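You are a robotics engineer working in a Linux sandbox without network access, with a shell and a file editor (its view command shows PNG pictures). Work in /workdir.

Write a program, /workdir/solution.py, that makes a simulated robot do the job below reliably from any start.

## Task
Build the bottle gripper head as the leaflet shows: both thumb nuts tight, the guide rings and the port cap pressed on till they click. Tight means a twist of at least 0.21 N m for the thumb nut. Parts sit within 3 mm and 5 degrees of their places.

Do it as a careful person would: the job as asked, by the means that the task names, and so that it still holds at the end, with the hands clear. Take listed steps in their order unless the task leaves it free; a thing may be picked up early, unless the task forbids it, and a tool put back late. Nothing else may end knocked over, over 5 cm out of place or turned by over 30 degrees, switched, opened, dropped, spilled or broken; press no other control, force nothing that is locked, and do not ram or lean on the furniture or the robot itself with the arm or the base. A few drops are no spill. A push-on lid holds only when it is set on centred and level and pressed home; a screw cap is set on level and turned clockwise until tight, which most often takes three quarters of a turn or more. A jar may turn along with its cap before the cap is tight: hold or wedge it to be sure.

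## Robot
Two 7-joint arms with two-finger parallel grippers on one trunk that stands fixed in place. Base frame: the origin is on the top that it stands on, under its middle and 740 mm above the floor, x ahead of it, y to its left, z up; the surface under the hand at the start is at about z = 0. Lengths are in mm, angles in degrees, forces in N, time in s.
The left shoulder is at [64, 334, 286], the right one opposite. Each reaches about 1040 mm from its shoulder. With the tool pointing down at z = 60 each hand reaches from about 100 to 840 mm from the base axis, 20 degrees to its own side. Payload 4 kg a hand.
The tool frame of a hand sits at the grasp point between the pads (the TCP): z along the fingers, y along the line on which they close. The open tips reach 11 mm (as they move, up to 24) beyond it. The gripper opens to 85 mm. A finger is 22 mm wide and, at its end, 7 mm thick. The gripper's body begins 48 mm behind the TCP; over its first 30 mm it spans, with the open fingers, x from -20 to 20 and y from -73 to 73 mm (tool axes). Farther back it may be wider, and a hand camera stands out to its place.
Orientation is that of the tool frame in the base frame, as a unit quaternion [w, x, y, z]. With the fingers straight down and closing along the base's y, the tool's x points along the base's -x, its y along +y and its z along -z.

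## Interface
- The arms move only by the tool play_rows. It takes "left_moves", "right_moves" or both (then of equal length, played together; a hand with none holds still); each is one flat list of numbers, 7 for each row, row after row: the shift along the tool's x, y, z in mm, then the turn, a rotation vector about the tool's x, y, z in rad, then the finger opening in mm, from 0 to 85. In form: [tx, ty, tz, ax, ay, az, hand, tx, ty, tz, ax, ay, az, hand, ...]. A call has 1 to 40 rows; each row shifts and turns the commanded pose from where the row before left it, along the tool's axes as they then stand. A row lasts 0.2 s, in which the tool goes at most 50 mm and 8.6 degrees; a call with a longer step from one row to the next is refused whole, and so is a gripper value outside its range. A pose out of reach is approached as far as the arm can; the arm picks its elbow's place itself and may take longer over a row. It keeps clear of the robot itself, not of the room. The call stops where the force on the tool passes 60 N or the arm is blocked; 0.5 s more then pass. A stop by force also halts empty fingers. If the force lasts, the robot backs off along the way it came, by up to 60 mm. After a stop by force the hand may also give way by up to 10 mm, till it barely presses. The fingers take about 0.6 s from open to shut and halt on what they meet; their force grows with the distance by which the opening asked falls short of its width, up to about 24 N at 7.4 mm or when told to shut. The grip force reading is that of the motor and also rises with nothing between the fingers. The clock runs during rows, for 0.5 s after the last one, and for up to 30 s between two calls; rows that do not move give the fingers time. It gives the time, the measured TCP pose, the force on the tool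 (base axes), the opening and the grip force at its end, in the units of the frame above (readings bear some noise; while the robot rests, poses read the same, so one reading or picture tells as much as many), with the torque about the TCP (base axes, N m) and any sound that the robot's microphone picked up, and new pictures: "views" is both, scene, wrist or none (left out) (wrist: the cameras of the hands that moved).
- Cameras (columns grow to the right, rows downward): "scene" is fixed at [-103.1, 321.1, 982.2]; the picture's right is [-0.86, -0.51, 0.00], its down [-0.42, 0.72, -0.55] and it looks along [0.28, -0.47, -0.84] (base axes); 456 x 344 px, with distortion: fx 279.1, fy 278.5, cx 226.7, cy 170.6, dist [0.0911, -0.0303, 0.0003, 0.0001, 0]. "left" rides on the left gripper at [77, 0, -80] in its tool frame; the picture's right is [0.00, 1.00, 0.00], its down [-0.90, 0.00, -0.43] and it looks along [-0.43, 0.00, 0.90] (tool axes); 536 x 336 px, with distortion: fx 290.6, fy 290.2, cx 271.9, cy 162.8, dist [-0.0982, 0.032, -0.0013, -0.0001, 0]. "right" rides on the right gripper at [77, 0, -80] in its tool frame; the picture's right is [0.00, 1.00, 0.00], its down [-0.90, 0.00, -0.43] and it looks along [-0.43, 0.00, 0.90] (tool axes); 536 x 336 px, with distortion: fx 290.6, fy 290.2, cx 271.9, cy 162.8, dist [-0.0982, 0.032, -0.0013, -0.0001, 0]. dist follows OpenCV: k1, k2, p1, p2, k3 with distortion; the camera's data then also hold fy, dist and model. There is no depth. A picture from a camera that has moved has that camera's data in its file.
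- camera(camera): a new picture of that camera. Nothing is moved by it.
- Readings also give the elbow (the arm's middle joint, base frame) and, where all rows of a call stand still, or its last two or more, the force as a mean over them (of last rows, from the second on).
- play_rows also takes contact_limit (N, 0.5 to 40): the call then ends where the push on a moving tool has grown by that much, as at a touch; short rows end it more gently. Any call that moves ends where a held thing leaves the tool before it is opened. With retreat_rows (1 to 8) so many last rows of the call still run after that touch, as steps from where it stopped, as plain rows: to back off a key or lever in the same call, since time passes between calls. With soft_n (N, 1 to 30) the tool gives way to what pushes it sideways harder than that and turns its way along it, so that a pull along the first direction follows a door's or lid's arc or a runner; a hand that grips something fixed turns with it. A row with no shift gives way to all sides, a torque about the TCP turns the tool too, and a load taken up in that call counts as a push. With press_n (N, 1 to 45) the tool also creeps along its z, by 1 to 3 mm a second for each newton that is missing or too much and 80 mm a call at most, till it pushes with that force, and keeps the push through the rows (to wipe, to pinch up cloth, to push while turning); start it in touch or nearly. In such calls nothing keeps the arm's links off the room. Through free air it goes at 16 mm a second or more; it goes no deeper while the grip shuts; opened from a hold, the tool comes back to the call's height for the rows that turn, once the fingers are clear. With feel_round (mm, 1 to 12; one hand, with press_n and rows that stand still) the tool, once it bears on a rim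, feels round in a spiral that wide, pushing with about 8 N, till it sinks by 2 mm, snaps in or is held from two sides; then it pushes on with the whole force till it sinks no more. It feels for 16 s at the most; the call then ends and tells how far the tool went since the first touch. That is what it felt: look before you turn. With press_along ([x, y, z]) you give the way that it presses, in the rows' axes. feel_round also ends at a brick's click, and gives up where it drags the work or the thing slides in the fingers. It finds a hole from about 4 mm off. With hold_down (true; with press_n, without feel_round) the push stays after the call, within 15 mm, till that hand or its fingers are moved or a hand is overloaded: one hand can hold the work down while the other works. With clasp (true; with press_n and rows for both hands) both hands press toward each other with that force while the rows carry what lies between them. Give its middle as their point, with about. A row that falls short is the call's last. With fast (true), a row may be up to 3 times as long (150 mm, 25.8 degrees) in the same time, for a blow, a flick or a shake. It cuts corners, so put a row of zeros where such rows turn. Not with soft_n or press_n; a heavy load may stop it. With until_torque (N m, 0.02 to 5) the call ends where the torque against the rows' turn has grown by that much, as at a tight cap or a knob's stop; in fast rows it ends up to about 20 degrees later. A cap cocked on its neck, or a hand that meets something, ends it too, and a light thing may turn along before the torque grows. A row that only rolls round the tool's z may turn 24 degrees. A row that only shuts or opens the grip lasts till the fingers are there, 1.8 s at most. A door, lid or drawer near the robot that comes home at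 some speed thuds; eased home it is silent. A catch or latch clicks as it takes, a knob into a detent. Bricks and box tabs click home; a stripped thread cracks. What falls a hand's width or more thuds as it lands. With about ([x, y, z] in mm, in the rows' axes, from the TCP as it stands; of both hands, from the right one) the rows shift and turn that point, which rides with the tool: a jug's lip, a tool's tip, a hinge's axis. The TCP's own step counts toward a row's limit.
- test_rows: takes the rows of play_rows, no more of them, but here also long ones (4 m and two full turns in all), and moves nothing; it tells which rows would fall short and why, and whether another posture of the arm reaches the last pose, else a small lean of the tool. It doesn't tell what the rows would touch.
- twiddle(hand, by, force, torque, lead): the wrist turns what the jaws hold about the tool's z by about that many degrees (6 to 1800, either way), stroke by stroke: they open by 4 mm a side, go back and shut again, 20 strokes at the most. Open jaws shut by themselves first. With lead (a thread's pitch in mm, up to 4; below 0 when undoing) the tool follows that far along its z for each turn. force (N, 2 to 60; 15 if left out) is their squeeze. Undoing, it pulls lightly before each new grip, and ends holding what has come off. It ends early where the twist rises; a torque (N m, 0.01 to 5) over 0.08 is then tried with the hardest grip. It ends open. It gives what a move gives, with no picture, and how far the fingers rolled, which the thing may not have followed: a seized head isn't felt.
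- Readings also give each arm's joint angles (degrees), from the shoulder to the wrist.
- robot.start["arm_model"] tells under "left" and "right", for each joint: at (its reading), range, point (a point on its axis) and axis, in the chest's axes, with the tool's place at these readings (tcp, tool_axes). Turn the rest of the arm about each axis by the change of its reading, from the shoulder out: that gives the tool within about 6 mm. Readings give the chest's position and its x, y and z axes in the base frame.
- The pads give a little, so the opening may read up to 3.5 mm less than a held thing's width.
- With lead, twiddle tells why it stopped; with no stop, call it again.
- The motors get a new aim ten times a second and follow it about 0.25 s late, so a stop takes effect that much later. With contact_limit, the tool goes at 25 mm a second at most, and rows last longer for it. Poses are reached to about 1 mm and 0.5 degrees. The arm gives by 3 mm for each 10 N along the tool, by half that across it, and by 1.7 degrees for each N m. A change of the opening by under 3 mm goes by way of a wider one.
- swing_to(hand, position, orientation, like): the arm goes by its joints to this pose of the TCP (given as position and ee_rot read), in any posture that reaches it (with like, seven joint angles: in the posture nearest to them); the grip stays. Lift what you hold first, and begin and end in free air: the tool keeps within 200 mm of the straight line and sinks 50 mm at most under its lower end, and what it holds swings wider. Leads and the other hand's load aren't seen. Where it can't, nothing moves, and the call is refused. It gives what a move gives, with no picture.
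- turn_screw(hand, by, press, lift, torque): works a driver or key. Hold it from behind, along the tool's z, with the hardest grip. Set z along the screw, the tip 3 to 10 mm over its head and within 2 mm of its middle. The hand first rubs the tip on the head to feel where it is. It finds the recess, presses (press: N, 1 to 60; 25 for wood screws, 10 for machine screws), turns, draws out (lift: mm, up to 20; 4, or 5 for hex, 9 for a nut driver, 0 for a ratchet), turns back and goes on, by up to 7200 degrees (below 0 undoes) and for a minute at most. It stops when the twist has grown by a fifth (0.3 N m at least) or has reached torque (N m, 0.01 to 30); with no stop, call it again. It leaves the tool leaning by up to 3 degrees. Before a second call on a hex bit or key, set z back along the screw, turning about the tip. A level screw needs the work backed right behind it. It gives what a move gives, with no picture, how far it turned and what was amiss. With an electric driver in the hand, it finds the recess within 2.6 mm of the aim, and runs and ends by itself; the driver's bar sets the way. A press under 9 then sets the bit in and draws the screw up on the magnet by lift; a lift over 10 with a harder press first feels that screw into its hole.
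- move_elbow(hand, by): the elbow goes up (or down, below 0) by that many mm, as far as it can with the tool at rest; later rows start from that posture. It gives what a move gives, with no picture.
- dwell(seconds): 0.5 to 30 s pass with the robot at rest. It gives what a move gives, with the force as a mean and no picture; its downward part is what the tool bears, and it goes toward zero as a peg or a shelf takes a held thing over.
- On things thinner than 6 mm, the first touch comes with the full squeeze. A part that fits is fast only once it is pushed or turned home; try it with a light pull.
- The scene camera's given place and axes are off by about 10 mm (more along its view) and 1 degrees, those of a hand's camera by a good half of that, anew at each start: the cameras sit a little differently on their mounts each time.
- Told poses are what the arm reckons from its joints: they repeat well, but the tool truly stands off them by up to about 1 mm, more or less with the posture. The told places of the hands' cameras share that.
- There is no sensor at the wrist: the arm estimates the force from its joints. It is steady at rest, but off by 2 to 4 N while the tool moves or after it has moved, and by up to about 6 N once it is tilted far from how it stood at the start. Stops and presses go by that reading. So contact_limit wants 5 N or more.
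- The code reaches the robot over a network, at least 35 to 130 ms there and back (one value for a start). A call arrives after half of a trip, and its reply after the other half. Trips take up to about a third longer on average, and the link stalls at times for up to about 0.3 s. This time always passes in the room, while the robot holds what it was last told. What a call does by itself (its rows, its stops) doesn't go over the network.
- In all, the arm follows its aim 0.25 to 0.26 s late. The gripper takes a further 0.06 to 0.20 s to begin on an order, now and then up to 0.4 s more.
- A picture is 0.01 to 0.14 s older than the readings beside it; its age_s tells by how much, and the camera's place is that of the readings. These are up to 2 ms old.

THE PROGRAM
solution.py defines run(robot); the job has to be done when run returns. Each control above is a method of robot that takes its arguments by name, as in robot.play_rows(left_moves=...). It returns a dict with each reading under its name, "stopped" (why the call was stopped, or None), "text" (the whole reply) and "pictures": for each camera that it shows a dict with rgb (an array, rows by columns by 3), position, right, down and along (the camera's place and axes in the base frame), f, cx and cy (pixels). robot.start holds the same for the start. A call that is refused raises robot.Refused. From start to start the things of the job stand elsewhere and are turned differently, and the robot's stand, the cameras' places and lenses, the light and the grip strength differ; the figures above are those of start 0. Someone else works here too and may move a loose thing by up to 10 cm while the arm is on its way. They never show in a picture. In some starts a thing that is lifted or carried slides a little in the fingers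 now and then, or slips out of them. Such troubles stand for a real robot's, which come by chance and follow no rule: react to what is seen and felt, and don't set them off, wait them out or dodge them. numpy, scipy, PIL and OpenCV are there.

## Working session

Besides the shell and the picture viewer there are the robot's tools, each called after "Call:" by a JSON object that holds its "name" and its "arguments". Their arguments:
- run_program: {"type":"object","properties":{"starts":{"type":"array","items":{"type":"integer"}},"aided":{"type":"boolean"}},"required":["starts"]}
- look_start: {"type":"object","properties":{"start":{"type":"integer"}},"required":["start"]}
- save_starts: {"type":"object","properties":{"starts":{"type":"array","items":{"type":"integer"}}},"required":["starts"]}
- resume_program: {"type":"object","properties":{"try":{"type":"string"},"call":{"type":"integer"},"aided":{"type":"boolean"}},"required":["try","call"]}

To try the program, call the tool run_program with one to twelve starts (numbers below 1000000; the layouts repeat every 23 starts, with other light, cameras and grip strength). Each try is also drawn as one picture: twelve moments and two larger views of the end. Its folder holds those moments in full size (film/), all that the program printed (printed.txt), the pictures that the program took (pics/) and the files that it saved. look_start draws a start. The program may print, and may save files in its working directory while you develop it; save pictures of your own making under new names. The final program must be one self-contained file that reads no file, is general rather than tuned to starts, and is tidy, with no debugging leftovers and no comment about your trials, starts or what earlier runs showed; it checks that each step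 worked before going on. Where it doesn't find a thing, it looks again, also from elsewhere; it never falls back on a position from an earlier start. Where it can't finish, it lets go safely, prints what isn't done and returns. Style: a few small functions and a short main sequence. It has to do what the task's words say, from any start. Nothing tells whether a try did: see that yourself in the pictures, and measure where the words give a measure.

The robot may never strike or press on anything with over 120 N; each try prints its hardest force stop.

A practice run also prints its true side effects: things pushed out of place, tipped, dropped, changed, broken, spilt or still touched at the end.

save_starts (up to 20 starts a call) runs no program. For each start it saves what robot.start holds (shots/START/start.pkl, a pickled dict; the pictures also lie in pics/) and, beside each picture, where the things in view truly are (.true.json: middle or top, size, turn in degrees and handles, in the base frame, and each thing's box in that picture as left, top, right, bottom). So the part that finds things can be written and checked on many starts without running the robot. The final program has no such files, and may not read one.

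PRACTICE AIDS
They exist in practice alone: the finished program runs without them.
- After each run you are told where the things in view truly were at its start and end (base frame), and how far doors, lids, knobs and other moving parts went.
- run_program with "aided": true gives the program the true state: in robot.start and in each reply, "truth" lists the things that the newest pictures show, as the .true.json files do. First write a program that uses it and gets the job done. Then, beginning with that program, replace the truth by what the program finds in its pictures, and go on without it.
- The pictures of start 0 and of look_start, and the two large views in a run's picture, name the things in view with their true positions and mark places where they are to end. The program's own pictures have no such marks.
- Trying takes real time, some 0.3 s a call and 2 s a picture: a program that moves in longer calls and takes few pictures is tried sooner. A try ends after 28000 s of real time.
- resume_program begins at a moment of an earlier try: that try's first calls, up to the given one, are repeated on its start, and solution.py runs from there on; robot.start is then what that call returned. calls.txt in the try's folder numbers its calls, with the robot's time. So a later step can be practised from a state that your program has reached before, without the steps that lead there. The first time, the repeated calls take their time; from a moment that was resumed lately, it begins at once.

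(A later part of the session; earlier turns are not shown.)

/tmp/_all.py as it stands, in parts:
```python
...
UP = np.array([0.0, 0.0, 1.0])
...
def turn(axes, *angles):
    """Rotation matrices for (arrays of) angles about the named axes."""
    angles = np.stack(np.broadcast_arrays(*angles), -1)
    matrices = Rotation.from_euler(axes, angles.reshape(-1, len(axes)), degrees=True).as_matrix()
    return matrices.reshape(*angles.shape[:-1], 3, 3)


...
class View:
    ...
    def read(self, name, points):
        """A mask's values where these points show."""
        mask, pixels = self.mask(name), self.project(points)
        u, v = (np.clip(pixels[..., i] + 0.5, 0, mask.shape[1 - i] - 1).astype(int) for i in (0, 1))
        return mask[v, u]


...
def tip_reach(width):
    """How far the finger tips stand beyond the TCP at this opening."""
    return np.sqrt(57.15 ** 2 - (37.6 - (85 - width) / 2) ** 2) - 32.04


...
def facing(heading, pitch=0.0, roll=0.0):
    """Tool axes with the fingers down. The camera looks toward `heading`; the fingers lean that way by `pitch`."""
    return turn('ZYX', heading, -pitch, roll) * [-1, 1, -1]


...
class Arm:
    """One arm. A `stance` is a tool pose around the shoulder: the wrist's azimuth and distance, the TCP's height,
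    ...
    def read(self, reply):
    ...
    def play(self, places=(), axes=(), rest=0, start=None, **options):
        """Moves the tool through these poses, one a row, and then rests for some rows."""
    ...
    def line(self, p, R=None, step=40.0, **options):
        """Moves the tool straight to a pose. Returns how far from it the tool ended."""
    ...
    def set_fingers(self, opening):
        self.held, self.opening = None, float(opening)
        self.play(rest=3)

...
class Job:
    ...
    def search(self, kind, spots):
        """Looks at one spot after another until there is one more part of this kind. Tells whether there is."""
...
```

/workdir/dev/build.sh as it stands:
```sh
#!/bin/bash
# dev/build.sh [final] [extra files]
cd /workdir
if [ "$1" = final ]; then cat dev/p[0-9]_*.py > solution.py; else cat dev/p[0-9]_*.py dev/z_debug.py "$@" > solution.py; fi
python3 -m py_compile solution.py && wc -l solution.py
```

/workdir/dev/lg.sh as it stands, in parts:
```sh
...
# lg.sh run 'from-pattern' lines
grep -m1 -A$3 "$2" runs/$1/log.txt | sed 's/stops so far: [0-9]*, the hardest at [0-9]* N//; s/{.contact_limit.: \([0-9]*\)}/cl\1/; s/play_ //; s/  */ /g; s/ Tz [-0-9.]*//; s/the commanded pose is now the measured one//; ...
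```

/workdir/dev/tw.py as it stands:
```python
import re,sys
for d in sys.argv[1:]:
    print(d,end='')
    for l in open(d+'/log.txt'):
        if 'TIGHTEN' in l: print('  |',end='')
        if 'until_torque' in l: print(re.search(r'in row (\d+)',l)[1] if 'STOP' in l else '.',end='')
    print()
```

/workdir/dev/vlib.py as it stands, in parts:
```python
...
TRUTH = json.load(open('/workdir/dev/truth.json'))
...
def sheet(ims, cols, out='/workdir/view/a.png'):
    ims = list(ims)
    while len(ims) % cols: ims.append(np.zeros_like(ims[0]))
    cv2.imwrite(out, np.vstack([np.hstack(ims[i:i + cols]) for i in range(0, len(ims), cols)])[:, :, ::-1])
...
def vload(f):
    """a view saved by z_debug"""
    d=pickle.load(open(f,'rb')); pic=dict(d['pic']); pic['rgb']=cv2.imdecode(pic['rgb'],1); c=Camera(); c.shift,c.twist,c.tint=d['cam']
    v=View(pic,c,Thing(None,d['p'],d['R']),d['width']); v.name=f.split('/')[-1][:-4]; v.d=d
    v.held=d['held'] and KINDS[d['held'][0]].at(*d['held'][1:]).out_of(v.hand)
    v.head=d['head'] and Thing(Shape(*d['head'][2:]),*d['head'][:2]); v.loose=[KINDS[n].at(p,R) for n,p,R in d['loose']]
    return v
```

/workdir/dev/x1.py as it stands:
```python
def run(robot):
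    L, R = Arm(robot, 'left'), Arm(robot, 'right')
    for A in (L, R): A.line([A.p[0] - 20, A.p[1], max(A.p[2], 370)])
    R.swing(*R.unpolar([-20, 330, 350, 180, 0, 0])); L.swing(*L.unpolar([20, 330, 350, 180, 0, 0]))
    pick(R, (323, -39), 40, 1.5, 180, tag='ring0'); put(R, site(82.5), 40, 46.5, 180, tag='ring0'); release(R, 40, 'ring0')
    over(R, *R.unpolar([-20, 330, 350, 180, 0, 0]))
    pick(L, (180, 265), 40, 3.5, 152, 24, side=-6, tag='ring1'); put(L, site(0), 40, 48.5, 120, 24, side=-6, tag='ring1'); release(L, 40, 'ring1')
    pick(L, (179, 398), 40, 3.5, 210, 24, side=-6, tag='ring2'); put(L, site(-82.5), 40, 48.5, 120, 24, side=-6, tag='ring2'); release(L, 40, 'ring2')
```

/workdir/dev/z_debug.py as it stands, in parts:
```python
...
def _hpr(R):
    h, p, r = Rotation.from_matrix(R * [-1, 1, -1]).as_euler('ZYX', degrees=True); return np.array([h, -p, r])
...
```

```bash
cd /workdir && python3 - <<'E'
exec(open('dev/vlib.py').read())
ims=[]
for n in (31,32,33,34,36,38):
    v=vload(f'runs/023_start11/v{n:03d}.pkl')
    im=(255*(v.rgb/255.)**.7).astype(np.uint8); ims.append(cv2.resize(im,None,fx=1.3,fy=1.3,interpolation=cv2.INTER_CUBIC))
    print(n,[ (o['name'],o['centre'],o.get('tilt'),o.get('yaw')) for o in v.d['truth'] if 'plate' in o['name']])
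sheet(ims,2)
print([(o['name'],o['centre']) for o in TRUTH['11']])
E
```

```text
31 [('clamp plate', [308.0, 20.0, 12.0], 19, -97.0)]
32 [('clamp plate', [292.0, 23.0, 3.0], 0, -99.0)]
33 [('clamp plate', [292.0, 23.0, 3.0], 0, -99.0)]
34 [('clamp plate', [295.0, 22.0, 3.0], 0, -101.0)]
36 [('clamp plate', [304.0, 21.0, 3.0], 0, -108.0)]
38 [('clamp plate', [312.0, 19.0, 3.0], 0, -117.0)]
[('buffer ring', [121.0, 186.0, 4.0]), ('gripper bell', [120.0, 482.0, 35.0]), ('rubber liner', [132.0, 14.0, 26.0]), ('buffer ring', [19.0, 82.0, 4.0]), ('gripper bell', [298.0, 414.0, 35.0]), ('rubber liner', [322.0, -524.0, 26.0]), ('buffer ring', [287.0, 327.0, 4.0]), ('gripper bell', [156.0, 293.0, 35.0]), ('rubber liner', [389.0, -421.0, 26.0]), ('clamp plate', [308.0, 20.0, 12.0]), ('guide ring', [320.0, -236.0, 10.0]), ('guide ring', [67.0, -125.0, 10.0]), ('guide ring', [145.0, -528.0, 10.0]), ('thumb nut', [225.0, -336.0, 14.0]), ('thumb nut', [404.0, -282.0, 14.0]), ('port cap', [173.0, -302.0, 12.0]), ('leaflet', [524.0, -15.0, 133.0]), ('safety goggles', [530.0, -600.0, 37.0])]
```

View /workdir/view/a.png

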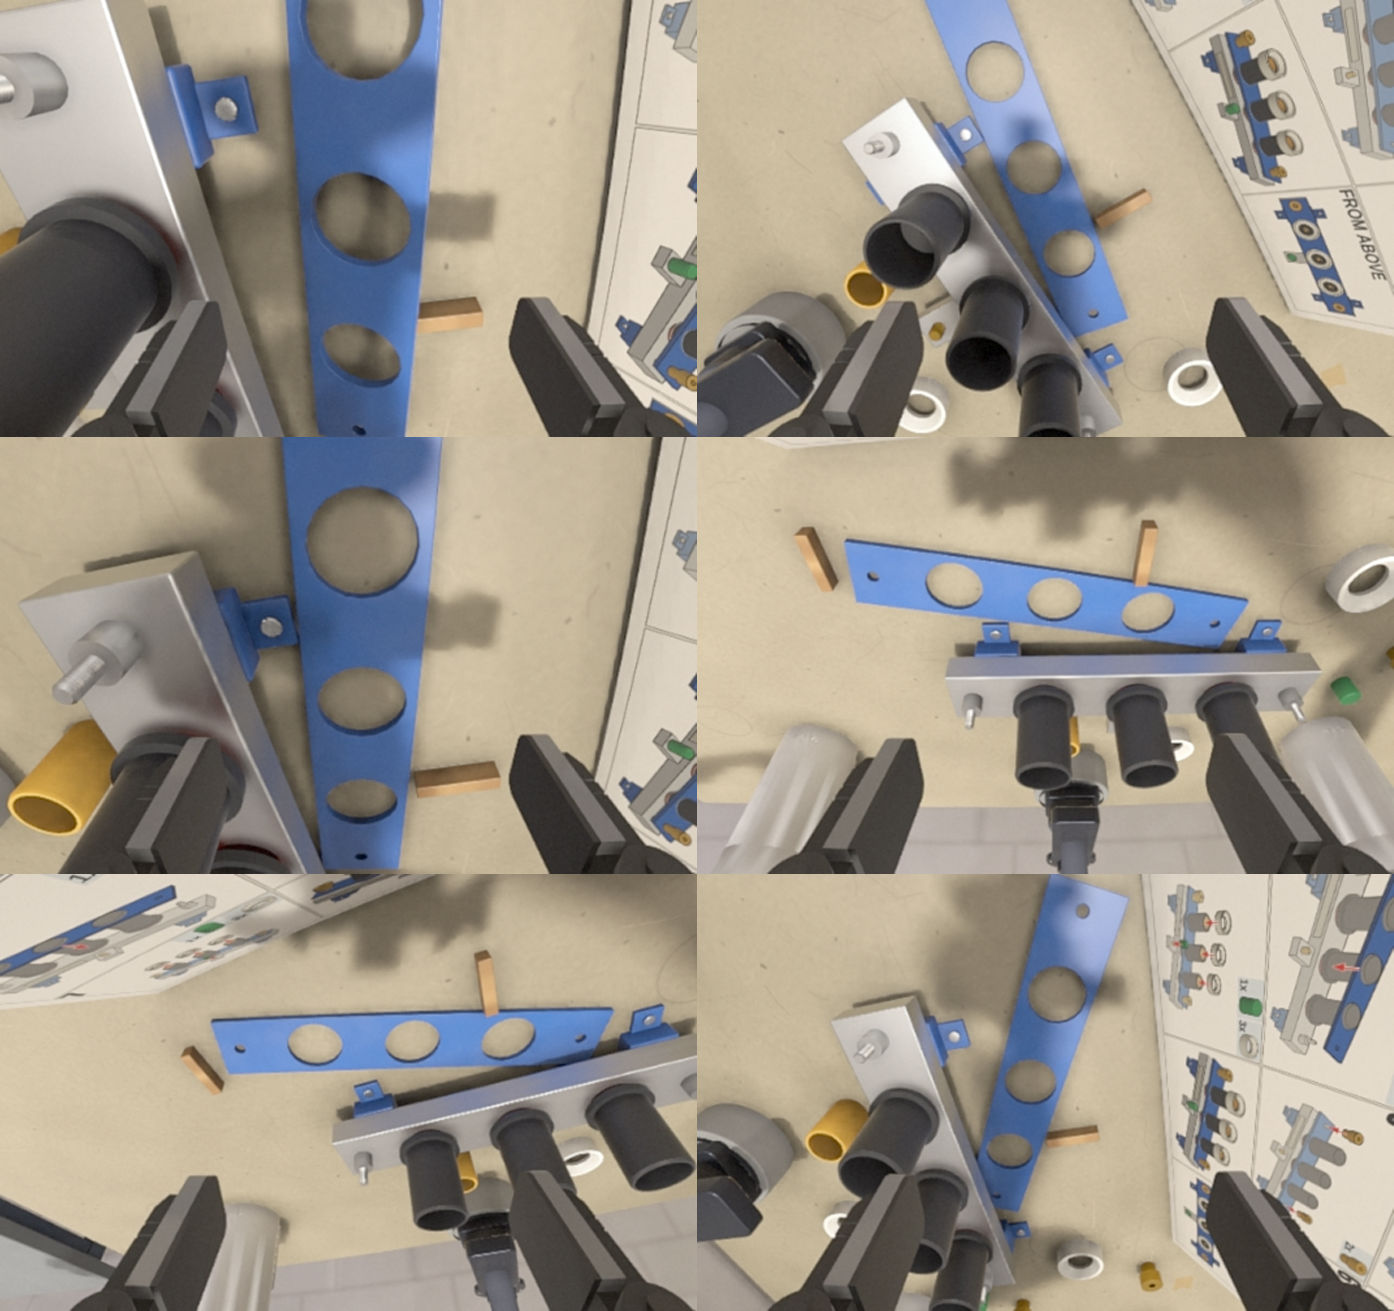

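```bash
cd /workdir && sed -n 140,150p runs/023_start11/calls.txt | cut -c1-200; cat /tmp/x1.py | head -40; ls runs/022_start7 runs/020_start3 | head -30
```

```text
140 279.8 s play_rows
141 281.2 s play_rows
142 282.4 s play_rows
143 289.5 s play_rows
144 289.6 s camera
145 291.1 s play_rows
146 293.1 s play_rows
147 295.1 s play_rows
148 296.8 s play_rows
149 299.6 s play_rows
150 300.7 s play_rows

def run(robot):
    np.set_printoptions(precision=2, suppress=True, linewidth=220)
    arm = Arm(robot, 'left'); arm.opening = 40.
    p0, R0 = arm.hand.p.copy(), arm.hand.R.copy()
    def go(steps, **kw):
        rows = []
        for s in steps: rows += [0, 0, 0, 0, 0, float(np.radians(s)), arm.opening]
        d = robot.play_rows(left_moves=rows, **kw); arm.read(d); return d
    for dz in (0, 40):
        for name, steps, kw in (('8x3', [8]*3, {}), ('20x2', [20]*2, {}), ('3x6', [3]*6, {}), ('1x10', [1]*10, {}),
                                ('u.2 1x20', [1]*20, dict(until_torque=0.2)), ('u.2 3x10', [3]*10, dict(until_torque=0.2)), ('u.25 2x15', [2]*15, dict(until_torque=0.25)),
                                ('u.25 ramp', [0.2, .2, .4, .4, .6, 1, 1, 2, 2, 3, 3, 4, 4, 4], dict(until_torque=0.25))):
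            out = []
            for i in range(5):
                arm.line(p0 + dz * UP, R0); arm.set_fingers(0); a = arm.twist
                d = go(steps, **kw); b = arm.twist
                turned = angle_between(R0, arm.hand.R)
                go([0]); c = arm.twist
                arm.set_fingers(40); e = arm.twist
                out.append('%.2f/%.2f/%.2f%s' % (a - e, b - e, c - e, '*%.0f' % turned if d['stopped'] else ''))
            print(dz, name, ' '.join(out))
runs/020_start3:
calls.txt
film
film.png
log.txt
pics
printed.txt
solution.py

runs/022_start7:
calls.txt
film
film.png
log.txt
printed.txt
solution.py
```

```bash
cd /workdir && cat > /tmp/x1.py <<'E'

def run(robot):
    np.set_printoptions(precision=2, suppress=True, linewidth=220)
    arm = Arm(robot, 'right'); arm.opening = 68.
    def st(tag, d=None):
        d = robot.dwell(seconds=0.5); arm.read(d)
        print(tag, arm.hand.p, 'w', arm.width, 'tips %.2f' % (arm.hand.p[2] - tip_reach(arm.width)), 'F', d['right_ft_force'])
    R = arm.hand.R.copy(); R = facing(-96.8)
    # table touch at a free place
    q = np.array([345., 230., 0]); 
    arm.line(np.array([309.3, 19.7, 200]), R); arm.line(np.array([400., 130, 200]), R)
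    q = np.array([400., 130, 0])
    Rt = facing(-96.8)
    for w in (58, 28):
        arm.set_fingers(w); arm.line(q + [0, 0, tip_reach(w) + 8], Rt); arm.line(q + [0, 0, tip_reach(w) + 8], Rt)
        for z in (3, 1.5, 0.5, -0.5, -1.5, -2.5):
            arm.play([q + [0, 0, tip_reach(w) + z]], [Rt], rest=2); st(f'touch w{w} z{z}')
        arm.line(q + [0, 0, 60], Rt)
    arm.line(q + [0, 0, 200], Rt); arm.line(np.array([309.3, 19.7, 200]), R)
    arm.set_fingers(68)
    p = np.array([309.3, 19.7, tip_reach(58) - 0.5])
    arm.line(p + 35 * UP, R); arm.line(p, R, contact_limit=8); st('down')
    arm.set_fingers(0); st('shut')
    def pic(n):
        d = robot.camera(camera='right'); print([(o['centre'], o.get('tilt'), o['yaw']) for o in d['truth'] if 'plate' in o['name']])
    pic(0)
    arm.line(p + 10 * UP, R, step=5); st('up'); pic(1)
    arm.line(p + [15, 0, 25], R, step=10); st('up'); pic(2)
    arm.line(p + [25, 0, 120], R, step=25); st('up'); pic(3)
E
dev/build.sh /tmp/x1.py
```

```text
1224 solution.py
```

Call:
{"name": "resume_program", "arguments": {"try": "023_start11", "call": 144, "aided": true}}

```text
start 11: the program ran to its end; ended at 348 s after 52 calls; force stops 0; side effects: head plate is still touched; picture: runs/024_start11/film.png
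truly, at the start (base frame, mm): buffer ring middle [121.0, 186.0, 4.0], turned -5.0 degrees; rubber liner middle [132.0, 14.0, 26.0], turned -140.0 degrees; gripper bell middle [298.0, 414.0, 35.0], turned 19.0 degrees; rubber liner middle [322.0, -524.0, 26.0], turned 75.0 degrees; buffer ring middle [287.0, 327.0, 4.0], turned 148.0 degrees; gripper bell middle [156.0, 293.0, 35.0], turned -151.0 degrees; rubber liner middle [389.0, -421.0, 26.0], turned -34.0 degrees; clamp plate middle [308.0, 20.0, 12.0], turned -97.0 degrees; guide ring middle [320.0, -236.0, 10.0], turned -155.0 degrees; guide ring middle [67.0, -125.0, 10.0], turned 83.0 degrees; guide ring middle [145.0, -528.0, 10.0], turned 91.0 degrees; thumb nut middle [225.0, -336.0, 14.0], turned 141.0 degrees; thumb nut middle [404.0, -282.0, 14.0], turned 89.0 degrees; port cap middle [173.0, -302.0, 12.0], turned 149.0 degrees; leaflet middle [524.0, -15.0, 133.0], turned -88.0 degrees; safety goggles middle [530.0, -600.0, 37.0], turned -75.0 degrees
truly, at the end (base frame, mm): gripper bell middle [215.0, 33.0, 88.0], turned 50.0 degrees; rubber liner middle [132.0, 14.0, 26.0], turned -140.0 degrees; gripper bell middle [214.0, -50.0, 88.0], turned -21.0 degrees; rubber liner middle [322.0, -524.0, 26.0], turned 75.0 degrees; gripper bell middle [215.0, -132.0, 88.0], turned -92.0 degrees; rubber liner middle [389.0, -421.0, 26.0], turned -34.0 degrees; clamp plate middle [334.0, 20.0, 132.0], turned -97.0 degrees; guide ring middle [320.0, -236.0, 10.0], turned -155.0 degrees; guide ring middle [67.0, -125.0, 10.0], turned 83.0 degrees; guide ring middle [145.0, -528.0, 10.0], turned 91.0 degrees; thumb nut middle [225.0, -336.0, 14.0], turned 141.0 degrees; thumb nut middle [404.0, -282.0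, 14.0], turned 89.0 degrees; port cap middle [173.0, -302.0, 12.0], turned 149.0 degrees; leaflet middle [535.0, -18.0, 133.0], turned -90.0 degrees
touch w58 z3 [399.7 129.6  22.9] w 58.4 tips 3.21 F [-1.0, 0.6, 2.3]
touch w58 z1.5 [399.4 129.6  21.4] w 58.4 tips 1.71 F [-2.2, -0.5, 2.4]
touch w58 z0.5 [400.7 129.9  20.1] w 58.4 tips 0.41 F [-2.1, -1.0, 3.4]
touch w58 z-0.5 [399.8 129.9  19.4] w 58.4 tips -0.29 F [-1.5, -0.7, 3.0]
touch w58 z-1.5 [400.2 130.3  19.3] w 58.9 tips -0.27 F [-2.5, -0.4, 5.0]
touch w58 z-2.5 [400.5 130.4  19.1] w 58.9 tips -0.47 F [-2.1, -1.0, 8.5]
touch w28 z3 [399.8 129.7  28. ] w 28.1 tips 3.63 F [-0.5, 3.1, 0.1]
touch w28 z1.5 [399.9 130.2  25.8] w 28.1 tips 1.43 F [-0.3, 0.4, 0.7]
touch w28 z0.5 [399.8 129.7  24.5] w 28.1 tips 0.13 F [-0.1, -0.2, -0.6]
touch w28 z-0.5 [400.2 129.5  24.2] w 28.1 tips -0.17 F [0.5, 0.4, -0.8]
touch w28 z-1.5 [400.6 130.5  24. ] w 28.1 tips -0.37 F [-1.0, 0.3, -0.3]
touch w28 z-2.5 [400.4 130.4  23.9] w 28.1 tips -0.47 F [1.2, 1.0, 3.8]
down [309.7  19.7  19.6] w 68.0 tips 2.45 F [0.1, -0.4, -2.6]
shut [309.9  19.2  20. ] w 56.4 tips -0.14 F [-2.3, 1.6, -1.5]
[([310.0, 20.0, 13.0], 20, -97.0)]
up [309.4  20.6  28.9] w 56.4 tips 8.76 F [-0.6, 0.0, -3.7]
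[([310.0, 21.0, 21.0], 20, -97.0)]
up [324.3  19.8  44.4] w 56.4 tips 24.26 F [1.2, -0.9, -3.2]
[([324.0, 20.0, 37.0], 20, -97.0)]
up [333.8  19.2 139.1] w 56.4 tips 118.96 F [0.7, 1.1, -3.2]
[([334.0, 20.0, 132.0], 20, -97.0)]
```

```bash
cd /workdir && python3 dev/tw.py runs/023_start*; for d in runs/023_start*; do grep -A6 TIGHTEN $d/log.txt | grep -E "contact_limit" | cut -c1-150; done; grep -A140 -m1 TIGHTEN runs/023_start16/log.txt | sed 's/stops so far: [0-9]*, the hardest at [0-9]* N//; s/  */ /g' | cut -c1-170 | tail -45
```

```text
runs/023_start0  |............3.62  |................8..2....2..32
runs/023_start11
runs/023_start16  |.............3.........6
runs/023_start2  |.................3.53  |...........32
runs/023_start22  |......4....82  |............4.......58..532
runs/023_start4  |................6...34  |..............8.....2.22
runs/023_start5  |................85  |...........22
runs/023_start7  |...........33  |...........56
runs/023_start8  |...........22
runs/023_start9  |.8...............44  |84.........3.3.22
 373.9    #181 r play_ 2 {'contact_limit': 8} [266.7 -52.7 113.1] [-16.1   0.1   0. ] w 40.8 F [ 1.1 -0.2  0.3] Tz 0.13 j3 -66  
 703.6    #295 l play_ 2 {'contact_limit': 8} [ 265.8 -347.2  112.9] [175.9  -6.9  -0.1] w 40.3 F [-0.2  1.2  0.5] Tz 0.01 j3 -9  
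 329.4    #163 l play_ 2 {'contact_limit': 8} [ 264.4 -152.3  111.6] [-96.   -0.2   0.1] w 39.7 F [0.1 0.9 0.5] Tz -0.07 j3 28  
 328.4    #167 l play_ 2 {'contact_limit': 8} [ 264.3 -152.   111.7] [-96.    0.1  -0.1] w 40.5 F [-0.8 -1.6 -0.1] Tz 0.05 j3 -2  
 717.9    #312 r play_ 2 {'contact_limit': 8} [ 265.1 -447.3  112.7] [-103.9    6.9    0.1] w 39.6 F [ 0.2 -1.3  1.9] Tz 0.1 j3 -9  
 368.8    #180 r play_ 2 {'contact_limit': 8} [164.9  46.8 111.5] [-15.9  -0.1  -0.1] w 39.7 F [0.3 0.1 0.8] Tz 0.23 j3 -80  
 656.8    #278 l play_ 2 {'contact_limit': 8} [ 164.9 -247.8  112. ] [-104.3    7.1    0.3] w 40.3 F [ 0.3  0.  -0.1] Tz 0.39 j3 13  
 355.1    #176 r play_ 2 {'contact_limit': 8} [264.1 347.3 112.9] [-40.3  -7.1  -0. ] w 40.3 F [-0.9 -0.1 -1.4] Tz 0.14 j3 -52  
 703.7    #325 r play_ 2 {'contact_limit': 8} [264.5  53.4 112. ] [-16.1  -0.    0.1] w 40.0 F [-1.7 -0.5 -0.7] Tz 0.02 j3 -64  
 614.0    #289 l play_ 2 {'contact_limit': 8} [215.  103.5 111.6] [-88.1  -0.   -0.3] w 40.1 F [ 0.8 -1.1 -0.7] Tz 0.21 j3 -11  
 384.7    #182 l play_ 2 {'contact_limit': 8} [547.3  34.8 111.3] [-104.4    0.2   -0.1] w 40.0 F [ 0.   0.4 -0.7] Tz -0.09 j3 29  
 654.5    #280 l play_ 2 {'contact_limit': 8} [254.6  35.1 111.6] [-112.3   -0.1   -0.1] w 40.0 F [1.1 0.2 0.5] Tz 0.2 j3 13  
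 479.8    #229 l play_ 2 {'contact_limit': 8} [252.2 -33.7 111.9] [-112.    -0.1   -0.1] w 40.0 F [0.1 0.4 1.8] Tz 0.15 j3 37  
 323.5    #174 r play_ 2 {'contact_limit': 8} [264.3 347.  112.4] [-31.7  -7.    0. ] w 40.0 F [-0.3  0.9 -0.8] Tz 0.19 j3 -66  
 618.0    #305 r play_ 2 {'contact_limit': 8} [264.5  52.7 112. ] [-15.9  -0.2   0.1] w 40.0 F [-0.3  0.7 -0.7] Tz 0.06 j3 -84  
 586.9 #255 l play_ 8 {'until_torque': 0.23} [ 265.1 -151.9 103.8] [-103.9 -0.3 0.2] w 28.0 F [1.2 0.9 1.3] Tz -0.05 j3 26 
 592.2 #256 l play_ 24 [ 265.4 -152.2 102.7] [63.8 0.4 -0.5] w 27.2 F [ 2.5 -0.1 -1.1] Tz -0.04 j3 -26 
 593.6 #257 l play_ 3 [ 265. -152.1 102.8] [63.8 0.1 -0.2] w 40.8 F [-0.2 0.5 -1.2] Tz -0.19 j3 -26 
 599.3 #258 l play_ 26 [ 264.1 -152.2 104. ] [-103.8 -0. -0.4] w 40.8 F [-0.2 1. -1. ] Tz -0.28 j3 24 
 600.1 #259 l play_ 1 {'contact_limit': 8} [ 264.6 -152. 103.8] [-96.2 -0. 0.2] w 40.8 F [-0.3 1.1 -1.1] Tz -0.35 j3 27 
 601.6 #260 l play_ 3 [ 265. -152. 103.8] [-96.2 -0. 0.2] w 28.0 F [0.5 1. 0.2] Tz -0.34 j3 27 
 603.8 #261 l play_ 8 {'until_torque': 0.23} [ 265.2 -152.2 103.6] [-103.8 -0.1 0.2] w 28.0 F [ 1.1 2.3 -0.7] Tz -0.19 j3 25 
 609.1 #262 l play_ 24 [ 265.2 -152.4 103.6] [63.8 0.1 -0.5] w 26.9 F [-0.6 0.8 -0.2] Tz -0.11 j3 -26 
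 610.6 #263 l play_ 3 [ 265.3 -152.4 103.2] [63.8 0.2 -0.3] w 40.8 F [-0.6 0.6 -0.4] Tz -0.06 j3 -26 
 616.4 #264 l play_ 26 [ 263.8 -152.2 104.2] [-103.9 0.2 0.1] w 40.8 F [-1.4 1.3 -1.6] Tz -0.11 j3 24 
 617.1 #265 l play_ 1 {'contact_limit': 8} [ 264.9 -152.5 103.3] [-96.2 0.1 -0.2] w 40.8 F [-0.7 0.9 -1. ] Tz 0.05 j3 28 
 618.7 #266 l play_ 3 [ 265. -152.5 103.3] [-96.2 0.1 -0.1] w 28.0 F [-0.8 1.2 0. ] Tz 0.1 j3 28 
 621.6 #267 l play_ 8 {'until_torque': 0.23} [ 265. -152.5 103.2] [-103.9 -0. 0. ] w 28.0 F [ 0. 0.6 -1.2] Tz 0.01 j3 26 
 627.0 #268 l play_ 24 [ 265.1 -152.9 103.3] [64.1 -0.2 -0. ] w 27.2 F [-0.3 0.2 -1.1] Tz 0.03 j3 -26 
 628.3 #269 l play_ 3 [ 265.1 -152.8 103.3] [64.1 -0.2 0.1] w 40.8 F [-0.5 0.8 -1.5] Tz -0.02 j3 -26 
 634.0 #270 l play_ 26 [ 264.8 -151.7 103.5] [-104. -0.2 -0. ] w 40.8 F [-1.1 1.1 -1. ] Tz -0.2 j3 25 
 634.8 #271 l play_ 1 {'contact_limit': 8} [ 264.3 -152.7 104.2] [-96.2 -0.2 0.1] w 40.8 F [-0.6 1. -1.3] Tz -0.1 j3 27 
 636.4 #272 l play_ 3 [ 264.8 -152.8 104.1] [-96.2 -0.2 0.1] w 27.5 F [ 0.9 1.1 -0.5] Tz -0.19 j3 27 
 638.5 #273 l play_ 8 {'until_torque': 0.23} [ 265. -152.5 103.7] [-103.8 -0.3 0.1] w 28.0 F [ 1.7 2.6 -0.8] Tz -0.13 j3 25 
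 643.9 #274 l play_ 24 [ 265.2 -152.6 103.8] [63.6 0.2 -0.1] w 27.2 F [ 1.5 2.5 -0.5] Tz -0.18 j3 -26 
 645.2 #275 l play_ 3 [ 264.3 -152.3 103.6] [63.6 0.2 -0.1] w 40.8 F [ 0.3 1.8 -1.6] Tz -0.1 j3 -26 
 651.0 #276 l play_ 26 [ 264. -152.6 103.8] [-103.8 0. -0.2] w 40.8 F [-0.8 1.3 -1.8] Tz -0.05 j3 24 
 651.7 #277 l play_ 1 {'contact_limit': 8} [ 265.6 -152.5 103.9] [-95.6 0. -0.2] w 40.8 F [-1.2 1.2 -2.3] Tz -0.17 j3 26 
 653.0 #278 l play_ 3 [ 265.3 -152.6 103.7] [-96.2 0. -0.2] w 27.5 F [-1.3 0.3 -2.2] Tz -0.08 j3 26 
 655.2 #279 l play_ 8 {'until_torque': 0.23} [ 265.3 -151.6 103.4] [-103.6 -0.1 -0.1] w 28.0 F [-0.7 0.4 -1.4] Tz -0.05 j3 24 
 660.5 #280 l play_ 24 [ 265.5 -151.8 103.4] [64. -0.3 -0.1] w 27.2 F [-1.5 0.8 -1.3] Tz -0.07 j3 -27 
 661.9 #281 l play_ 3 [ 265.5 -151.8 103.4] [64. -0.2 -0.1] w 39.7 F [-1.1 1.7 -1.4] Tz -0.08 j3 -27 
 667.6 #282 l play_ 26 [ 264.6 -152.1 103.5] [-104. -0.1 0.1] w 39.7 F [-1.3 1.7 -1.8] Tz -0.21 j3 25 
 668.4 #283 l play_ 1 {'contact_limit': 8} [ 264.1 -152.9 104. ] [-95.9 0.1 0.1] w 39.7 F [-0.8 1.1 -2.1] Tz -0.3 j3 27 
 669.9 #284 l play_ 3 [ 265. -152.6 103.6] [-95.9 -0.1 -0.1] w 27.5 F [ 1.2 0.2 -1.8] Tz -0.18 j3 27 
 672.0 #285 l play_ 8 {'until_torque': 0.23} [ 265. -152.6 103.5] [-103.6 -0.2 0.1] w 28.0 F [ 0.2 1.3 -1.2] Tz 0.0 j3 25 
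 677.4 #286 l play_ 24 [ 265. -152.9 103.5] [63.9 -0. 0. ] w 27.2 F [-0.4 0.6 -1.4] Tz -0.15 j3 -26 
 678.9 #287 l play_ 3 [ 265. -152.8 103.4] [64. -0. 0.] w 40.8 F [-0.5 1.1 -1.3] Tz -0.04 j3 -26 
 684.7 #288 l play_ 26 [ 264.6 -151.8 103.5] [-104.1 -0.1 -0.3] w 40.8 F [-0.9 0.6 -1.3] Tz -0.06 j3 24 
 685.6 #289 l play_ 2 {'contact_limit': 8} [ 264.8 -152.7 104.2] [-95.9 0. -0.2] w 40.8 F [-1. 1. -1.4] Tz -0.11 j3 26 
 687.0 #290 l play_ 3 [ 265. -152.8 104.1] [-95.8 0. -0.2] w 27.5 F [-0.2 0.4 -1.2] Tz -0.07 j3 26 
 689.5 #291 l play_ 8 {'until_torque': 0.23} [ 265. -152.9 103.8] [-103.6 -0.2 -0. ] w 28.0 F [ 0.6 1.8 -0.9] Tz 0.13 j3 24 
 694.9 #292 l play_ 24 [ 264.9 -153.2 103.9] [64.1 0.1 -0.1] w 27.2 F [ 0.3 0.6 -1. ] Tz -0.12 j3 -27 
 696.2 #293 l play_ 3 [ 264.9 -153.2 103.8] [64.1 0.1 -0.1] w 40.0 F [ 0.1 0.8 -1.1] Tz -0.02 j3 -27 
 701.9 #294 l play_ 26 [ 263.6 -151.8 103.3] [-103.8 0.2 0. ] w 39.7 F [-0.8 1. -1.3] Tz -0.04 j3 24 
 702.7 #295 l play_ 1 {'contact_limit': 8} [ 265.2 -152.7 104. ] [-96.2 0.1 0.1] w 39.7 F [-0.7 1.7 -0.9] Tz -0.08 j3 26 
 704.0 #296 l play_ 3 [ 265. -152.6 103.9] [-96.3 0.2 0. ] w 27.5 F [-1.3 2.1 -0.3] Tz -0.16 j3 26 
 707.0 #297 l play_ 8 {'until_torque': 0.23} [ 265.1 -152.5 103.7] [-103.8 0.1 -0.1] w 28.0 F [ 0.2 0.9 -1.2] Tz 0.1 j3 24 
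 712.3 #298 l play_ 24 [ 265.4 -152.4 103.8] [63.8 0.1 0.1] w 27.2 F [-0.8 1.3 -0.7] Tz -0.12 j3 -26 
 714.0 #299 l play_ 3 [ 265.3 -152.4 103.8] [63.8 0.1 0.1] w 40.8 F [-0.8 1.2 -0.9] Tz -0.13 j3 -26 
```

```bash
cd /workdir && cat runs/020_start3/printed.txt | cut -c1-200; grep -l twiddle dev/x*.py; grep -n -B3 -A8 twiddle dev/x[5-9].py | head -70
```

```text
err [-0.2  -0.08 -0.3 ] [-0.1   0.06  0.18] Tz 0.1 j3 -5.0 t 19.8
err [-0.13  0.42 -0.46] [-0.32  0.11  0.2 ] Tz 0.03 j3 -0.7 t 21.1
err [ 0.04 -0.21 -0.29] [-0.3  -0.09  0.1 ] Tz -0.14 j3 -3.6 t 22.6
err [ 0.26 -0.16 -0.37] [0.05 0.36 0.33] Tz 0.01 j3 -1.8 t 23.9
err [ 0.48  0.15 -0.37] [-0.21  0.09  0.06] Tz 0.19 j3 -0.4 t 25.3
err [ 0.47  0.07 -0.56] [-0.19 -0.18  0.29] Tz 0.01 j3 -3.7 t 26.7
err [ 1.06  0.23 -0.62] [-0.26  0.31  0.29] Tz 0.07 j3 -0.2 t 28.1
err [ 0.45  0.05 -0.94] [-0.31  0.14  0.11] Tz 0.21 j3 -1.3 t 29.5
err [-0.11 -0.15 -0.44] [-0.15 -0.05  0.2 ] Tz 0.06 j3 -3.8 t 30.9
err [ 1.12  0.25 -0.4 ] [-0.36  0.04  0.23] Tz -0.14 j3 -1.5 t 32.3
err [ 0.15 -0.29 -1.03] [-0.1   0.05  0.11] Tz 0.11 j3 -3.5 t 33.7
err [-0.26  0.37 -1.12] [-0.28  0.23  0.01] Tz 0.09 j3 -2.0 t 35.1
err [ 0.5  -0.16 -1.31] [-0.11  0.31 -0.02] Tz 0.05 j3 -4.5 t 36.5
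err [ 0.55 -0.46 -1.71] [-0.1   0.06  0.48] Tz 0.11 j3 -2.1 t 41.9
err [ 0.27 -0.23 -1.06] [-0.2   0.11  0.39] Tz 0.13 j3 -2.4 t 45.9
err [ 0.64 -0.85 -1.68] [ 0.19  0.17 -0.01] Tz 0.06 j3 -2.8 t 49.0
rest
err [ 0.74 -0.65 -1.38] [ 0.04  0.1  -0.01] Tz 0.04 j3 -2.8 t 50.2
err [ 0.74 -0.65 -1.48] [ 0.04  0.1  -0.01] Tz 0.03 j3 -2.8 t 51.4
err [ 0.74 -0.65 -1.48] [ 0.04  0.1  -0.01] Tz 0.06 j3 -2.8 t 52.6
err [ 0.74 -0.55 -1.48] [ 0.04  0.1  -0.01] Tz 0.05 j3 -2.8 t 53.8
dwell [0.05, 0.11, 0.11, 0.09, 0.12, 0.1]
dwell [0.08, 0.11, 0.08, 0.09, 0.09, 0.1]
small steps
err [ 0.24 -0.65 -1.48] [ 0.04  0.1  -0.01] Tz 0.1 j3 -2.8 t 76.8
err [ 0.54 -0.95 -1.28] [0.04 0.1  0.03] Tz 0.1 j3 -2.8 t 77.5
err [-0.06 -0.95 -1.38] [ 0.04  0.1  -0.01] Tz 0.07 j3 -2.8 t 78.3
err [ 0.04  0.15 -1.48] [0.04 0.1  0.03] Tz 0.1 j3 -2.8 t 79.2
err [ 0.24 -0.55 -1.18] [0.04 0.1  0.03] Tz 0.05 j3 -2.8 t 80.0
err [-0.36 -0.55 -1.28] [ 0.04  0.1  -0.01] Tz 0.04 j3 -2.8 t 80.8
short
{'stopped': None, 'text': "left hand would fall short: row 13, 14 (row 13: the arm would meet the robot's body; short by 9.0 mm and 0.0 degrees; no clear posture reaches the last pose from here)", 'le
err [-1.1 -0.9 -1.9] [-0.15 -0.06  0.41] Tz -0.01 j3 14.0 t 84.2
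t: 84.2
left_position: [228.9, 299.1, 298.1]
left_ee_rot: [0.0, 0.925, -0.381, 0.001]
left_ft_force: [0.6, -0.3, -0.5]
left_ft_torque: [0.02, 0.03, -0.01]
left_grip_width: 85.2
left_finger_force: 0.1
left_joint angles: [31.8, -19.8, 14.0, 123.1, 4.8, 76.0, 25.1]
left_elbow: [-57.1, 408.9, 681.8]
right_position: [59.8, -689.9, 400.5]
right_ee_rot: [0.0, -0.707, 0.707, 0.0]
right_ft_force: [0.2, -0.3, -1.8]
right_ft_torque: [0.06, 0.07, -0.08]
right_grip_width: 85.2
right_finger_force: 0.0
right_joint angles: [-87.2, 6.2, 3.5, 82.8, -0.3, 91.1, 0.6]
right_elbow: [56.8, -376.0, 704.0]
left joints allow a turn about the tool's z of: [230.0, -320.0]
chest position: [0.2, -0.3, 285.9]
chest axes: [[1.0, 0.0, 0.0], [0.0, 1.0, 0.0], [0.0, 0.0, 1.0]]
err [ 1.1 -1.4 -1.4] [ 0.11 -0.04  0.26] Tz 0.13 j3 -2.8 t 87.7
0, -0.707, 0.707, 0.0]
right_ft_force: [-0.1, -1.4, -2.2]
right_ft_torque: [0.15, 0.05, -0.19]
right_grip_width: 85.2
right_finger_force: 0.1
right_joint angles: [-87.2, 6.1, 3.5, 82.8, -0.3, 91.0, 0.6]
right_elbow: [57.0, -375.0, 704.1]
left joints allow a turn about the tool's z of: [240.0, -180.0]
chest position: [0.2, -0.3, 285.9]
chest axes: [[1.0, 0.0, 0.0], [0.0, 1.0, 0.0], [0.0, 0.0, 1.0]]
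e: [-0.2, -0.8, -1.6]
right_ft_torque: [0.06, 0.07, -0.17]
right_grip_width: 85.2
right_finger_force: 0.3
right_joint angles: [-87.2, 6.2, 3.5, 82.8, -0.3, 91.1, 0.6]
right_elbow: [57.1, -376.1, 704.1]
chest position: [0.2, -0.3, 285.9]
chest axes: [[1.0, 0.0, 0.0], [0.0, 1.0, 0.0], [0.0, 0.0, 1.0]] [42.8, 13.7, -2.8, 92.3, 0.8, 74.1, -0.8] 88.5
[ 0.9 -1.2 -1.4]
err [ 0.9 -1.1 -1.4] [-0.   -0.    0.41] Tz 0.15 j3 -2.8 t 89.3
dev/x5.py
dev/x5.py-2-    L, R = Arm(robot, 'left'), Arm(robot, 'right'); R.grip = 0
dev/x5.py-3-    R.line(R.p, facing(180))
dev/x5.py-4-    for i in range(5):
dev/x5.py:5:        d = R.read(robot.twiddle(hand='right', by=1800, force=15, torque=0.3, lead=1.25))
dev/x5.py-6-        R.rep('tw'); print({k: v for k, v in d.items() if not k.startswith(('left', 'right', 'chest', 'text', 'pict', 'truth'))})
dev/x5.py-7-        print([(o['centre'], o['yaw']) for o in R.robot.camera(camera='right').get('truth', []) if o['name'] == 'thumb nut' and o['centre'][2] > 40])
dev/x5.py-8-        if 'twist' in d['text'] and 'ris' in d['text'] or d['stopped']: break
```

```bash
cd /workdir && cat > /tmp/x1.py <<'E'

def run(robot):
    np.set_printoptions(precision=2, suppress=True, linewidth=220)
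    arm = Arm(robot, 'left'); arm.opening = 40.
    p0, R0 = arm.hand.p.copy(), arm.hand.R.copy()
    import re
    def go(steps, **kw):
        rows = []
        for s in steps: rows += [0, 0, 0, 0, 0, float(np.radians(s)), arm.opening]
        d = robot.play_rows(left_moves=rows, **kw); arm.read(d); return d
    for dz in (0, 40):
        for name, steps, kw in (('.23 8x3', [3]*8, dict(until_torque=0.23)), ('.25 ramp', [1,2,3,4,5,5,5,5,5,5], dict(until_torque=0.25)),
                                ('.3 8x6', [6]*8, dict(until_torque=0.3)), ('.25 6x8', [8]*6, dict(until_torque=0.25)), ('.35 6x8', [8]*6, dict(until_torque=0.35))):
            out = []
            for i in range(7):
                arm.line(p0 + dz * UP, R0); arm.set_fingers(0)
                d = go(steps, **kw)
                out.append(re.search(r'in row (\d+)', d['text'])[1] if d['stopped'] else '.')
                arm.set_fingers(40)
            print(dz, name, ' '.join(out))
    arm.line(p0, R0)
    for tq in (0.25, 0.3, 0.25, 0.3, 0.4, 0.5):
        t = robot.dwell(seconds=0.5)['t']
        d = robot.twiddle(hand='left', by=40, force=24, torque=tq, lead=1.25); arm.read(d)
        print(tq, round(d['t'] - t, 1), _hpr(arm.hand.R), [l for l in d['text'].split('\n') if not l.startswith(('left', 'right', 'chest', 't:'))])
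        arm.opening = 40.; arm.line(p0, R0)
E
dev/build.sh /tmp/x1.py
```

```text
1221 solution.py
```

Call:
{"name": "resume_program", "arguments": {"try": "023_start16", "call": 295, "aided": true}}

```text
start 16: the program ran to its end; ended at 1241 s after 299 calls; force stops 0; side effects: none; picture: runs/025_start16/film.png
truly, at the start (base frame, mm): buffer ring middle [505.0, -29.0, 4.0], turned -125.0 degrees; gripper bell middle [411.0, 85.0, 35.0], turned -178.0 degrees; rubber liner middle [333.0, -646.0, 26.0], turned 127.0 degrees; buffer ring middle [165.0, -37.0, 4.0], turned -165.0 degrees; gripper bell middle [277.0, 34.0, 35.0], turned -94.0 degrees; rubber liner middle [217.0, -759.0, 26.0], turned -24.0 degrees; gripper bell middle [188.0, 210.0, 35.0], turned -130.0 degrees; rubber liner middle [490.0, -668.0, 26.0], turned -172.0 degrees; clamp plate middle [385.0, -166.0, 17.0], turned -88.0 degrees; guide ring middle [64.0, -434.0, 10.0], turned 83.0 degrees; guide ring middle [321.0, -514.0, 10.0], turned -150.0 degrees; guide ring middle [100.0, -701.0, 10.0], turned 79.0 degrees; thumb nut middle [167.0, -687.0, 14.0], turned -75.0 degrees; port cap middle [405.0, -597.0, 12.0], turned 108.0 degrees; leaflet middle [560.0, -321.0, 133.0], turned -97.0 degrees; dust mask middle [580.0, 220.0, 32.0], turned -96.0 degrees
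truly, at the end (base frame, mm): buffer ring middle [265.0, -300.0, 49.0], turned -137.0 degrees; gripper bell middle [265.0, -300.0, 88.0], turned -178.0 degrees; rubber liner middle [333.0, -646.0, 26.0], turned 127.0 degrees; gripper bell middle [264.0, -217.0, 88.0], turned -74.0 degrees; rubber liner middle [217.0, -759.0, 26.0], turned -24.0 degrees; gripper bell middle [264.0, -382.0, 88.0], turned -170.0 degrees; rubber liner middle [490.0, -668.0, 26.0], turned -172.0 degrees; clamp plate middle [265.0, -300.0, 62.0], turned -90.0 degrees; guide ring middle [64.0, -434.0, 10.0], turned 83.0 degrees; guide ring middle [321.0, -514.0, 10.0], turned -150.0 degrees; guide ring middle [100.0, -701.0, 10.0], turned 79.0 degrees; thumb nut middle [265.0, -153.0, 79.0], turned 163.0 degrees; thumb nut middle [167.0, -687.0, 14.0], turned -75.0 degrees; port cap middle [405.0, -597.0, 12.0], turned 108.0 degrees; leaflet middle [560.0, -321.0, 133.0], turned -97.0 degrees
0 .23 8x3 . 8 . . 2 5 .
0 .25 ramp 9 . . . 10 . .
0 .3 8x6 . . 6 . . . .
0 .25 6x8 . . . . . . .
0 .35 6x8 . . . . . . .
40 .23 8x3 . . . . . . .
40 .25 ramp . . . . . . .
40 .3 8x6 . . . . . . .
40 .25 6x8 . . . . . . .
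40 .35 6x8 . . . . . . .
0.25 6.4 [-136.21    0.15    0.06] ['fingers rolled: 40.0', 'strokes: 1']
0.3 6.3 [-135.69    0.15    0.06] ['fingers rolled: 40.0', 'strokes: 1']
0.25 6.3 [-136.57   -0.06    0.15] ['fingers rolled: 40.0', 'strokes: 1']
0.3 6.4 [-135.95    0.15    0.06] ['fingers rolled: 40.0', 'strokes: 1']
0.4 6.4 [-135.95   -0.      0.  ] ['fingers rolled: 40.0', 'strokes: 1']
0.5 5.4 [-136.21   -0.28    0.23] ['fingers rolled: 40.0', 'strokes: 1']
```

```bash
cd /workdir && grep -h "until_torque.*STOP" runs/023_start*/log.txt | cut -c1-400 | head -8; cat runs/019_start3/printed.txt | cut -c1-200 | head -5; ls runs | head -40; grep -l "8x3" runs/*/printed.txt; 
```

```text
 592.7    #255 r play_ 8 {'until_torque': 0.23} [266.4 -53.6 104.5] [-17.9   0.1  -0.1] w 27.6 F [ 1.1 -0.9 -1. ] Tz -0.09 j3 -59 STOP stopped in row 3 (right hand): the torque grew by the amount asked; the commanded pose is now the measured one
 629.5    #267 r play_ 8 {'until_torque': 0.23} [266.3 -53.7 103.6] [-21.    0.2  -0.1] w 28.1 F [ 0.9 -1.5  0.3] Tz -0.03 j3 -57 STOP stopped in row 6 (right hand): the torque grew by the amount asked; the commanded pose is now the measured one
 645.7    #273 r play_ 8 {'until_torque': 0.23} [266.1 -53.4 104.7] [-16.4   0.   -0.3] w 27.6 F [ 0.  -1.7 -0.2] Tz -0.05 j3 -58 STOP stopped in row 2 (right hand): the torque grew by the amount asked; the commanded pose is now the measured one
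 938.2    #393 l play_ 8 {'until_torque': 0.23} [ 265.4 -347.1  105.3] [168.7  -6.9  -0.3] w 27.3 F [ 1.6 -1.4  2.1] Tz 0.03 j3 -9 STOP stopped in row 8 (left hand): the torque grew by the amount asked; the commanded pose is now the measured one
 981.0    #411 l play_ 8 {'until_torque': 0.23} [ 265.6 -346.8  105.3] [175.3  -7.2   0.2] w 28.1 F [0.9 1.2 0.1] Tz -0.14 j3 -6 STOP stopped in row 2 (left hand): the torque grew by the amount asked; the commanded pose is now the measured one
1053.9    #441 l play_ 8 {'until_torque': 0.23} [ 265.7 -347.1  105.1] [175.6  -6.9   0.1] w 28.1 F [1.3 0.5 2.1] Tz -0.12 j3 -6 STOP stopped in row 2 (left hand): the torque grew by the amount asked; the commanded pose is now the measured one
1097.4    #459 l play_ 8 {'until_torque': 0.23} [ 265.7 -346.9  105.1] [174.3  -7.1  -0. ] w 28.1 F [1.2 0.4 2.1] Tz -0.09 j3 -5 STOP stopped in row 3 (left hand): the torque grew by the amount asked; the commanded pose is now the measured one
1111.0    #465 l play_ 8 {'until_torque': 0.23} [ 266.3 -346.9  105.1] [175.3  -6.9   0.1] w 28.1 F [0.6 0.4 3.8] Tz -0.17 j3 -4 STOP stopped in row 2 (left hand): the torque grew by the amount asked; the commanded pose is now the measured one
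Stopped: a thumb nut does not get tight. Not fitted: thumb nut, rubber liner, rubber liner, rubber liner, guide ring, guide ring, guide ring, port cap
sim 866 s, real 1355 s, cpu 41 s, calls 290
002_start1
004_start3
005_start3
006_start18
006_start3
006_start8
007_start0
007_start1
007_start10
007_start11
007_start2
007_start4
007_start5
007_start6
007_start7
007_start9
008_start12
008_start13
008_start14
008_start15
008_start16
008_start17
008_start19
008_start20
008_start21
008_start22
009_start3
010_start3
011_start3
012_start3
013_start3
014_start3
015_start3
016_start3
017_start8
018_start1
018_start3
019_start1
019_start10
019_start3
runs/022_start7/printed.txt
runs/025_start16/printed.txt
```

```bash
cd /workdir && cat runs/022_start7/printed.txt | cut -c1-200; cat > /tmp/x1.py <<'E'

def run(robot):
    np.set_printoptions(precision=2, suppress=True, linewidth=220)
    arm = Arm(robot, 'left'); arm.opening = 40.
    p0, R0 = arm.hand.p.copy(), arm.hand.R.copy()
    import re
    def go(steps, dz=0, **kw):
        rows = []
        for s in steps: rows += [0, 0, dz, 0, 0, float(np.radians(s)), arm.opening]
        d = robot.play_rows(left_moves=rows, **kw); arm.read(d); return d
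    def yaw():
        d = robot.camera(camera='left'); return [o['yaw'] for o in d['truth'] if o['name'] == 'thumb nut' and o['centre'][2] > 50]
    print('yaw', yaw())
    for i in range(2):
        arm.line(p0, R0); arm.set_fingers(0); d = go([0, 0, 0]); print('grip', d['left_finger_force'], d['left_ft_force'], arm.hand.p)
        d = go([0] * 6, dz=-2); print('pull', d['left_ft_force'], arm.hand.p, arm.width)
        d = go([0] * 3); print('pull rest', d['left_ft_force'], arm.hand.p, arm.width)
        arm.set_fingers(40)
    arm.line(p0, R0); print('yaw', yaw())
    arm.set_fingers(0); go([8] * 10); arm.set_fingers(40); print('after slip', yaw())
    for name, thr in ((8, .2), (8, .25), (8, .3), (8, .35), (8, .4), (4, .25), (4, .3), (4, .35)):
        arm.line(p0, R0 @ turn('z', 60)); arm.set_fingers(0); go([-6] * 10); a = yaw()
        d = go([name] * (120 // name), until_torque=thr); 
        print(name, thr, 'undone', a, 'stop', re.search(r'in row (\d+)', d['text'])[1] if d['stopped'] else '.', yaw(), end=' ')
        go([8] * 5); arm.set_fingers(40); print(yaw())
    for tq in (0.25, 0.3, 0.35):
        arm.opening = 40.; arm.line(p0, R0 @ turn('z', 60)); arm.set_fingers(0); go([-6] * 10); a = yaw()
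        d = robot.twiddle(hand='left', by=150, force=24, torque=tq, lead=1.25); arm.read(d)
        print(tq, a, yaw(), _hpr(arm.hand.R), [l for l in d['text'].split('\n') if not l.startswith(('left', 'right', 'chest', 't:'))])
E
dev/build.sh /tmp/x1.py
```

```text
0 8x3 0.11/-0.03/-0.02 -0.08/-0.06/-0.14 0.07/0.01/-0.01 0.06/0.15/0.14 0.25/-0.03/-0.13
0 20x2 0.11/0.19/0.08 0.06/0.36/0.31 0.07/0.21/0.07 0.09/0.38/0.38 0.25/0.22/0.13
0 3x6 -0.07/0.15/0.10 0.00/0.15/0.10 0.07/0.08/0.02 -0.16/0.19/0.07 0.04/0.09/0.03
0 1x10 -0.09/0.28/0.23 -0.03/0.17/0.15 0.04/0.30/0.13 0.08/0.31/0.22 0.05/0.28/0.26
0 u.2 1x20 0.04/0.19/0.08*1 0.23/-0.10/-0.10*0 -0.04/-0.19/-0.18*0 -0.09/-0.10/0.11*0 0.01/-0.16/0.08*1
0 u.2 3x10 0.00/-0.12/-0.09*1 -0.03/-0.14/0.07*0 0.07/0.17/0.26*0 -0.09/-0.05/-0.07*1 0.00/-0.02/-0.03*1
0 u.25 2x15 0.36/-0.02/0.12*0 0.12/-0.08/-0.01*1 -0.10/0.21/0.23 -0.07/0.11/0.17*1 0.11/0.06/0.09*1
0 u.25 ramp -0.08/-0.01/0.12*2 0.10/0.12/-0.10*0 -0.02/-0.04/-0.01*2 -0.03/-0.07/-0.05*1 -0.05/0.10/0.17*1
40 8x3 -0.06/0.02/0.00 -0.13/0.02/0.02 -0.09/-0.04/0.01 0.05/-0.01/-0.01 0.09/0.06/0.07
40 20x2 -0.12/-0.04/-0.01 0.09/-0.04/-0.01 -0.04/0.01/-0.02 -0.13/0.03/0.00 0.25/0.03/0.01
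40 3x6 -0.06/0.04/0.00 -0.11/0.03/0.05 0.03/0.01/0.00 0.11/-0.01/-0.03 0.00/-0.02/-0.01
40 1x10 0.11/0.04/0.03 -0.16/-0.01/0.00 -0.13/-0.01/-0.01 0.32/0.03/0.01 -0.06/0.00/0.01
40 u.2 1x20 0.06/-0.04/-0.02 0.05/-0.05/-0.02 0.09/-0.04/-0.06 -0.10/0.02/0.01 0.00/-0.04/-0.05
40 u.2 3x10 0.09/0.02/0.00 -0.04/-0.02/-0.02 -0.05/-0.01/0.03 -0.06/-0.05/-0.01 -0.08/0.01/0.02
40 u.25 2x15 -0.13/-0.05/-0.04 -0.06/0.01/0.00 0.09/-0.01/0.00 -0.04/-0.02/0.00 0.17/0.01/0.01
40 u.25 ramp 0.19/-0.05/-0.01 0.05/0.01/0.01 0.12/0.00/0.00 0.18/-0.02/-0.01 0.10/-0.04/0.00
1224 solution.py
```

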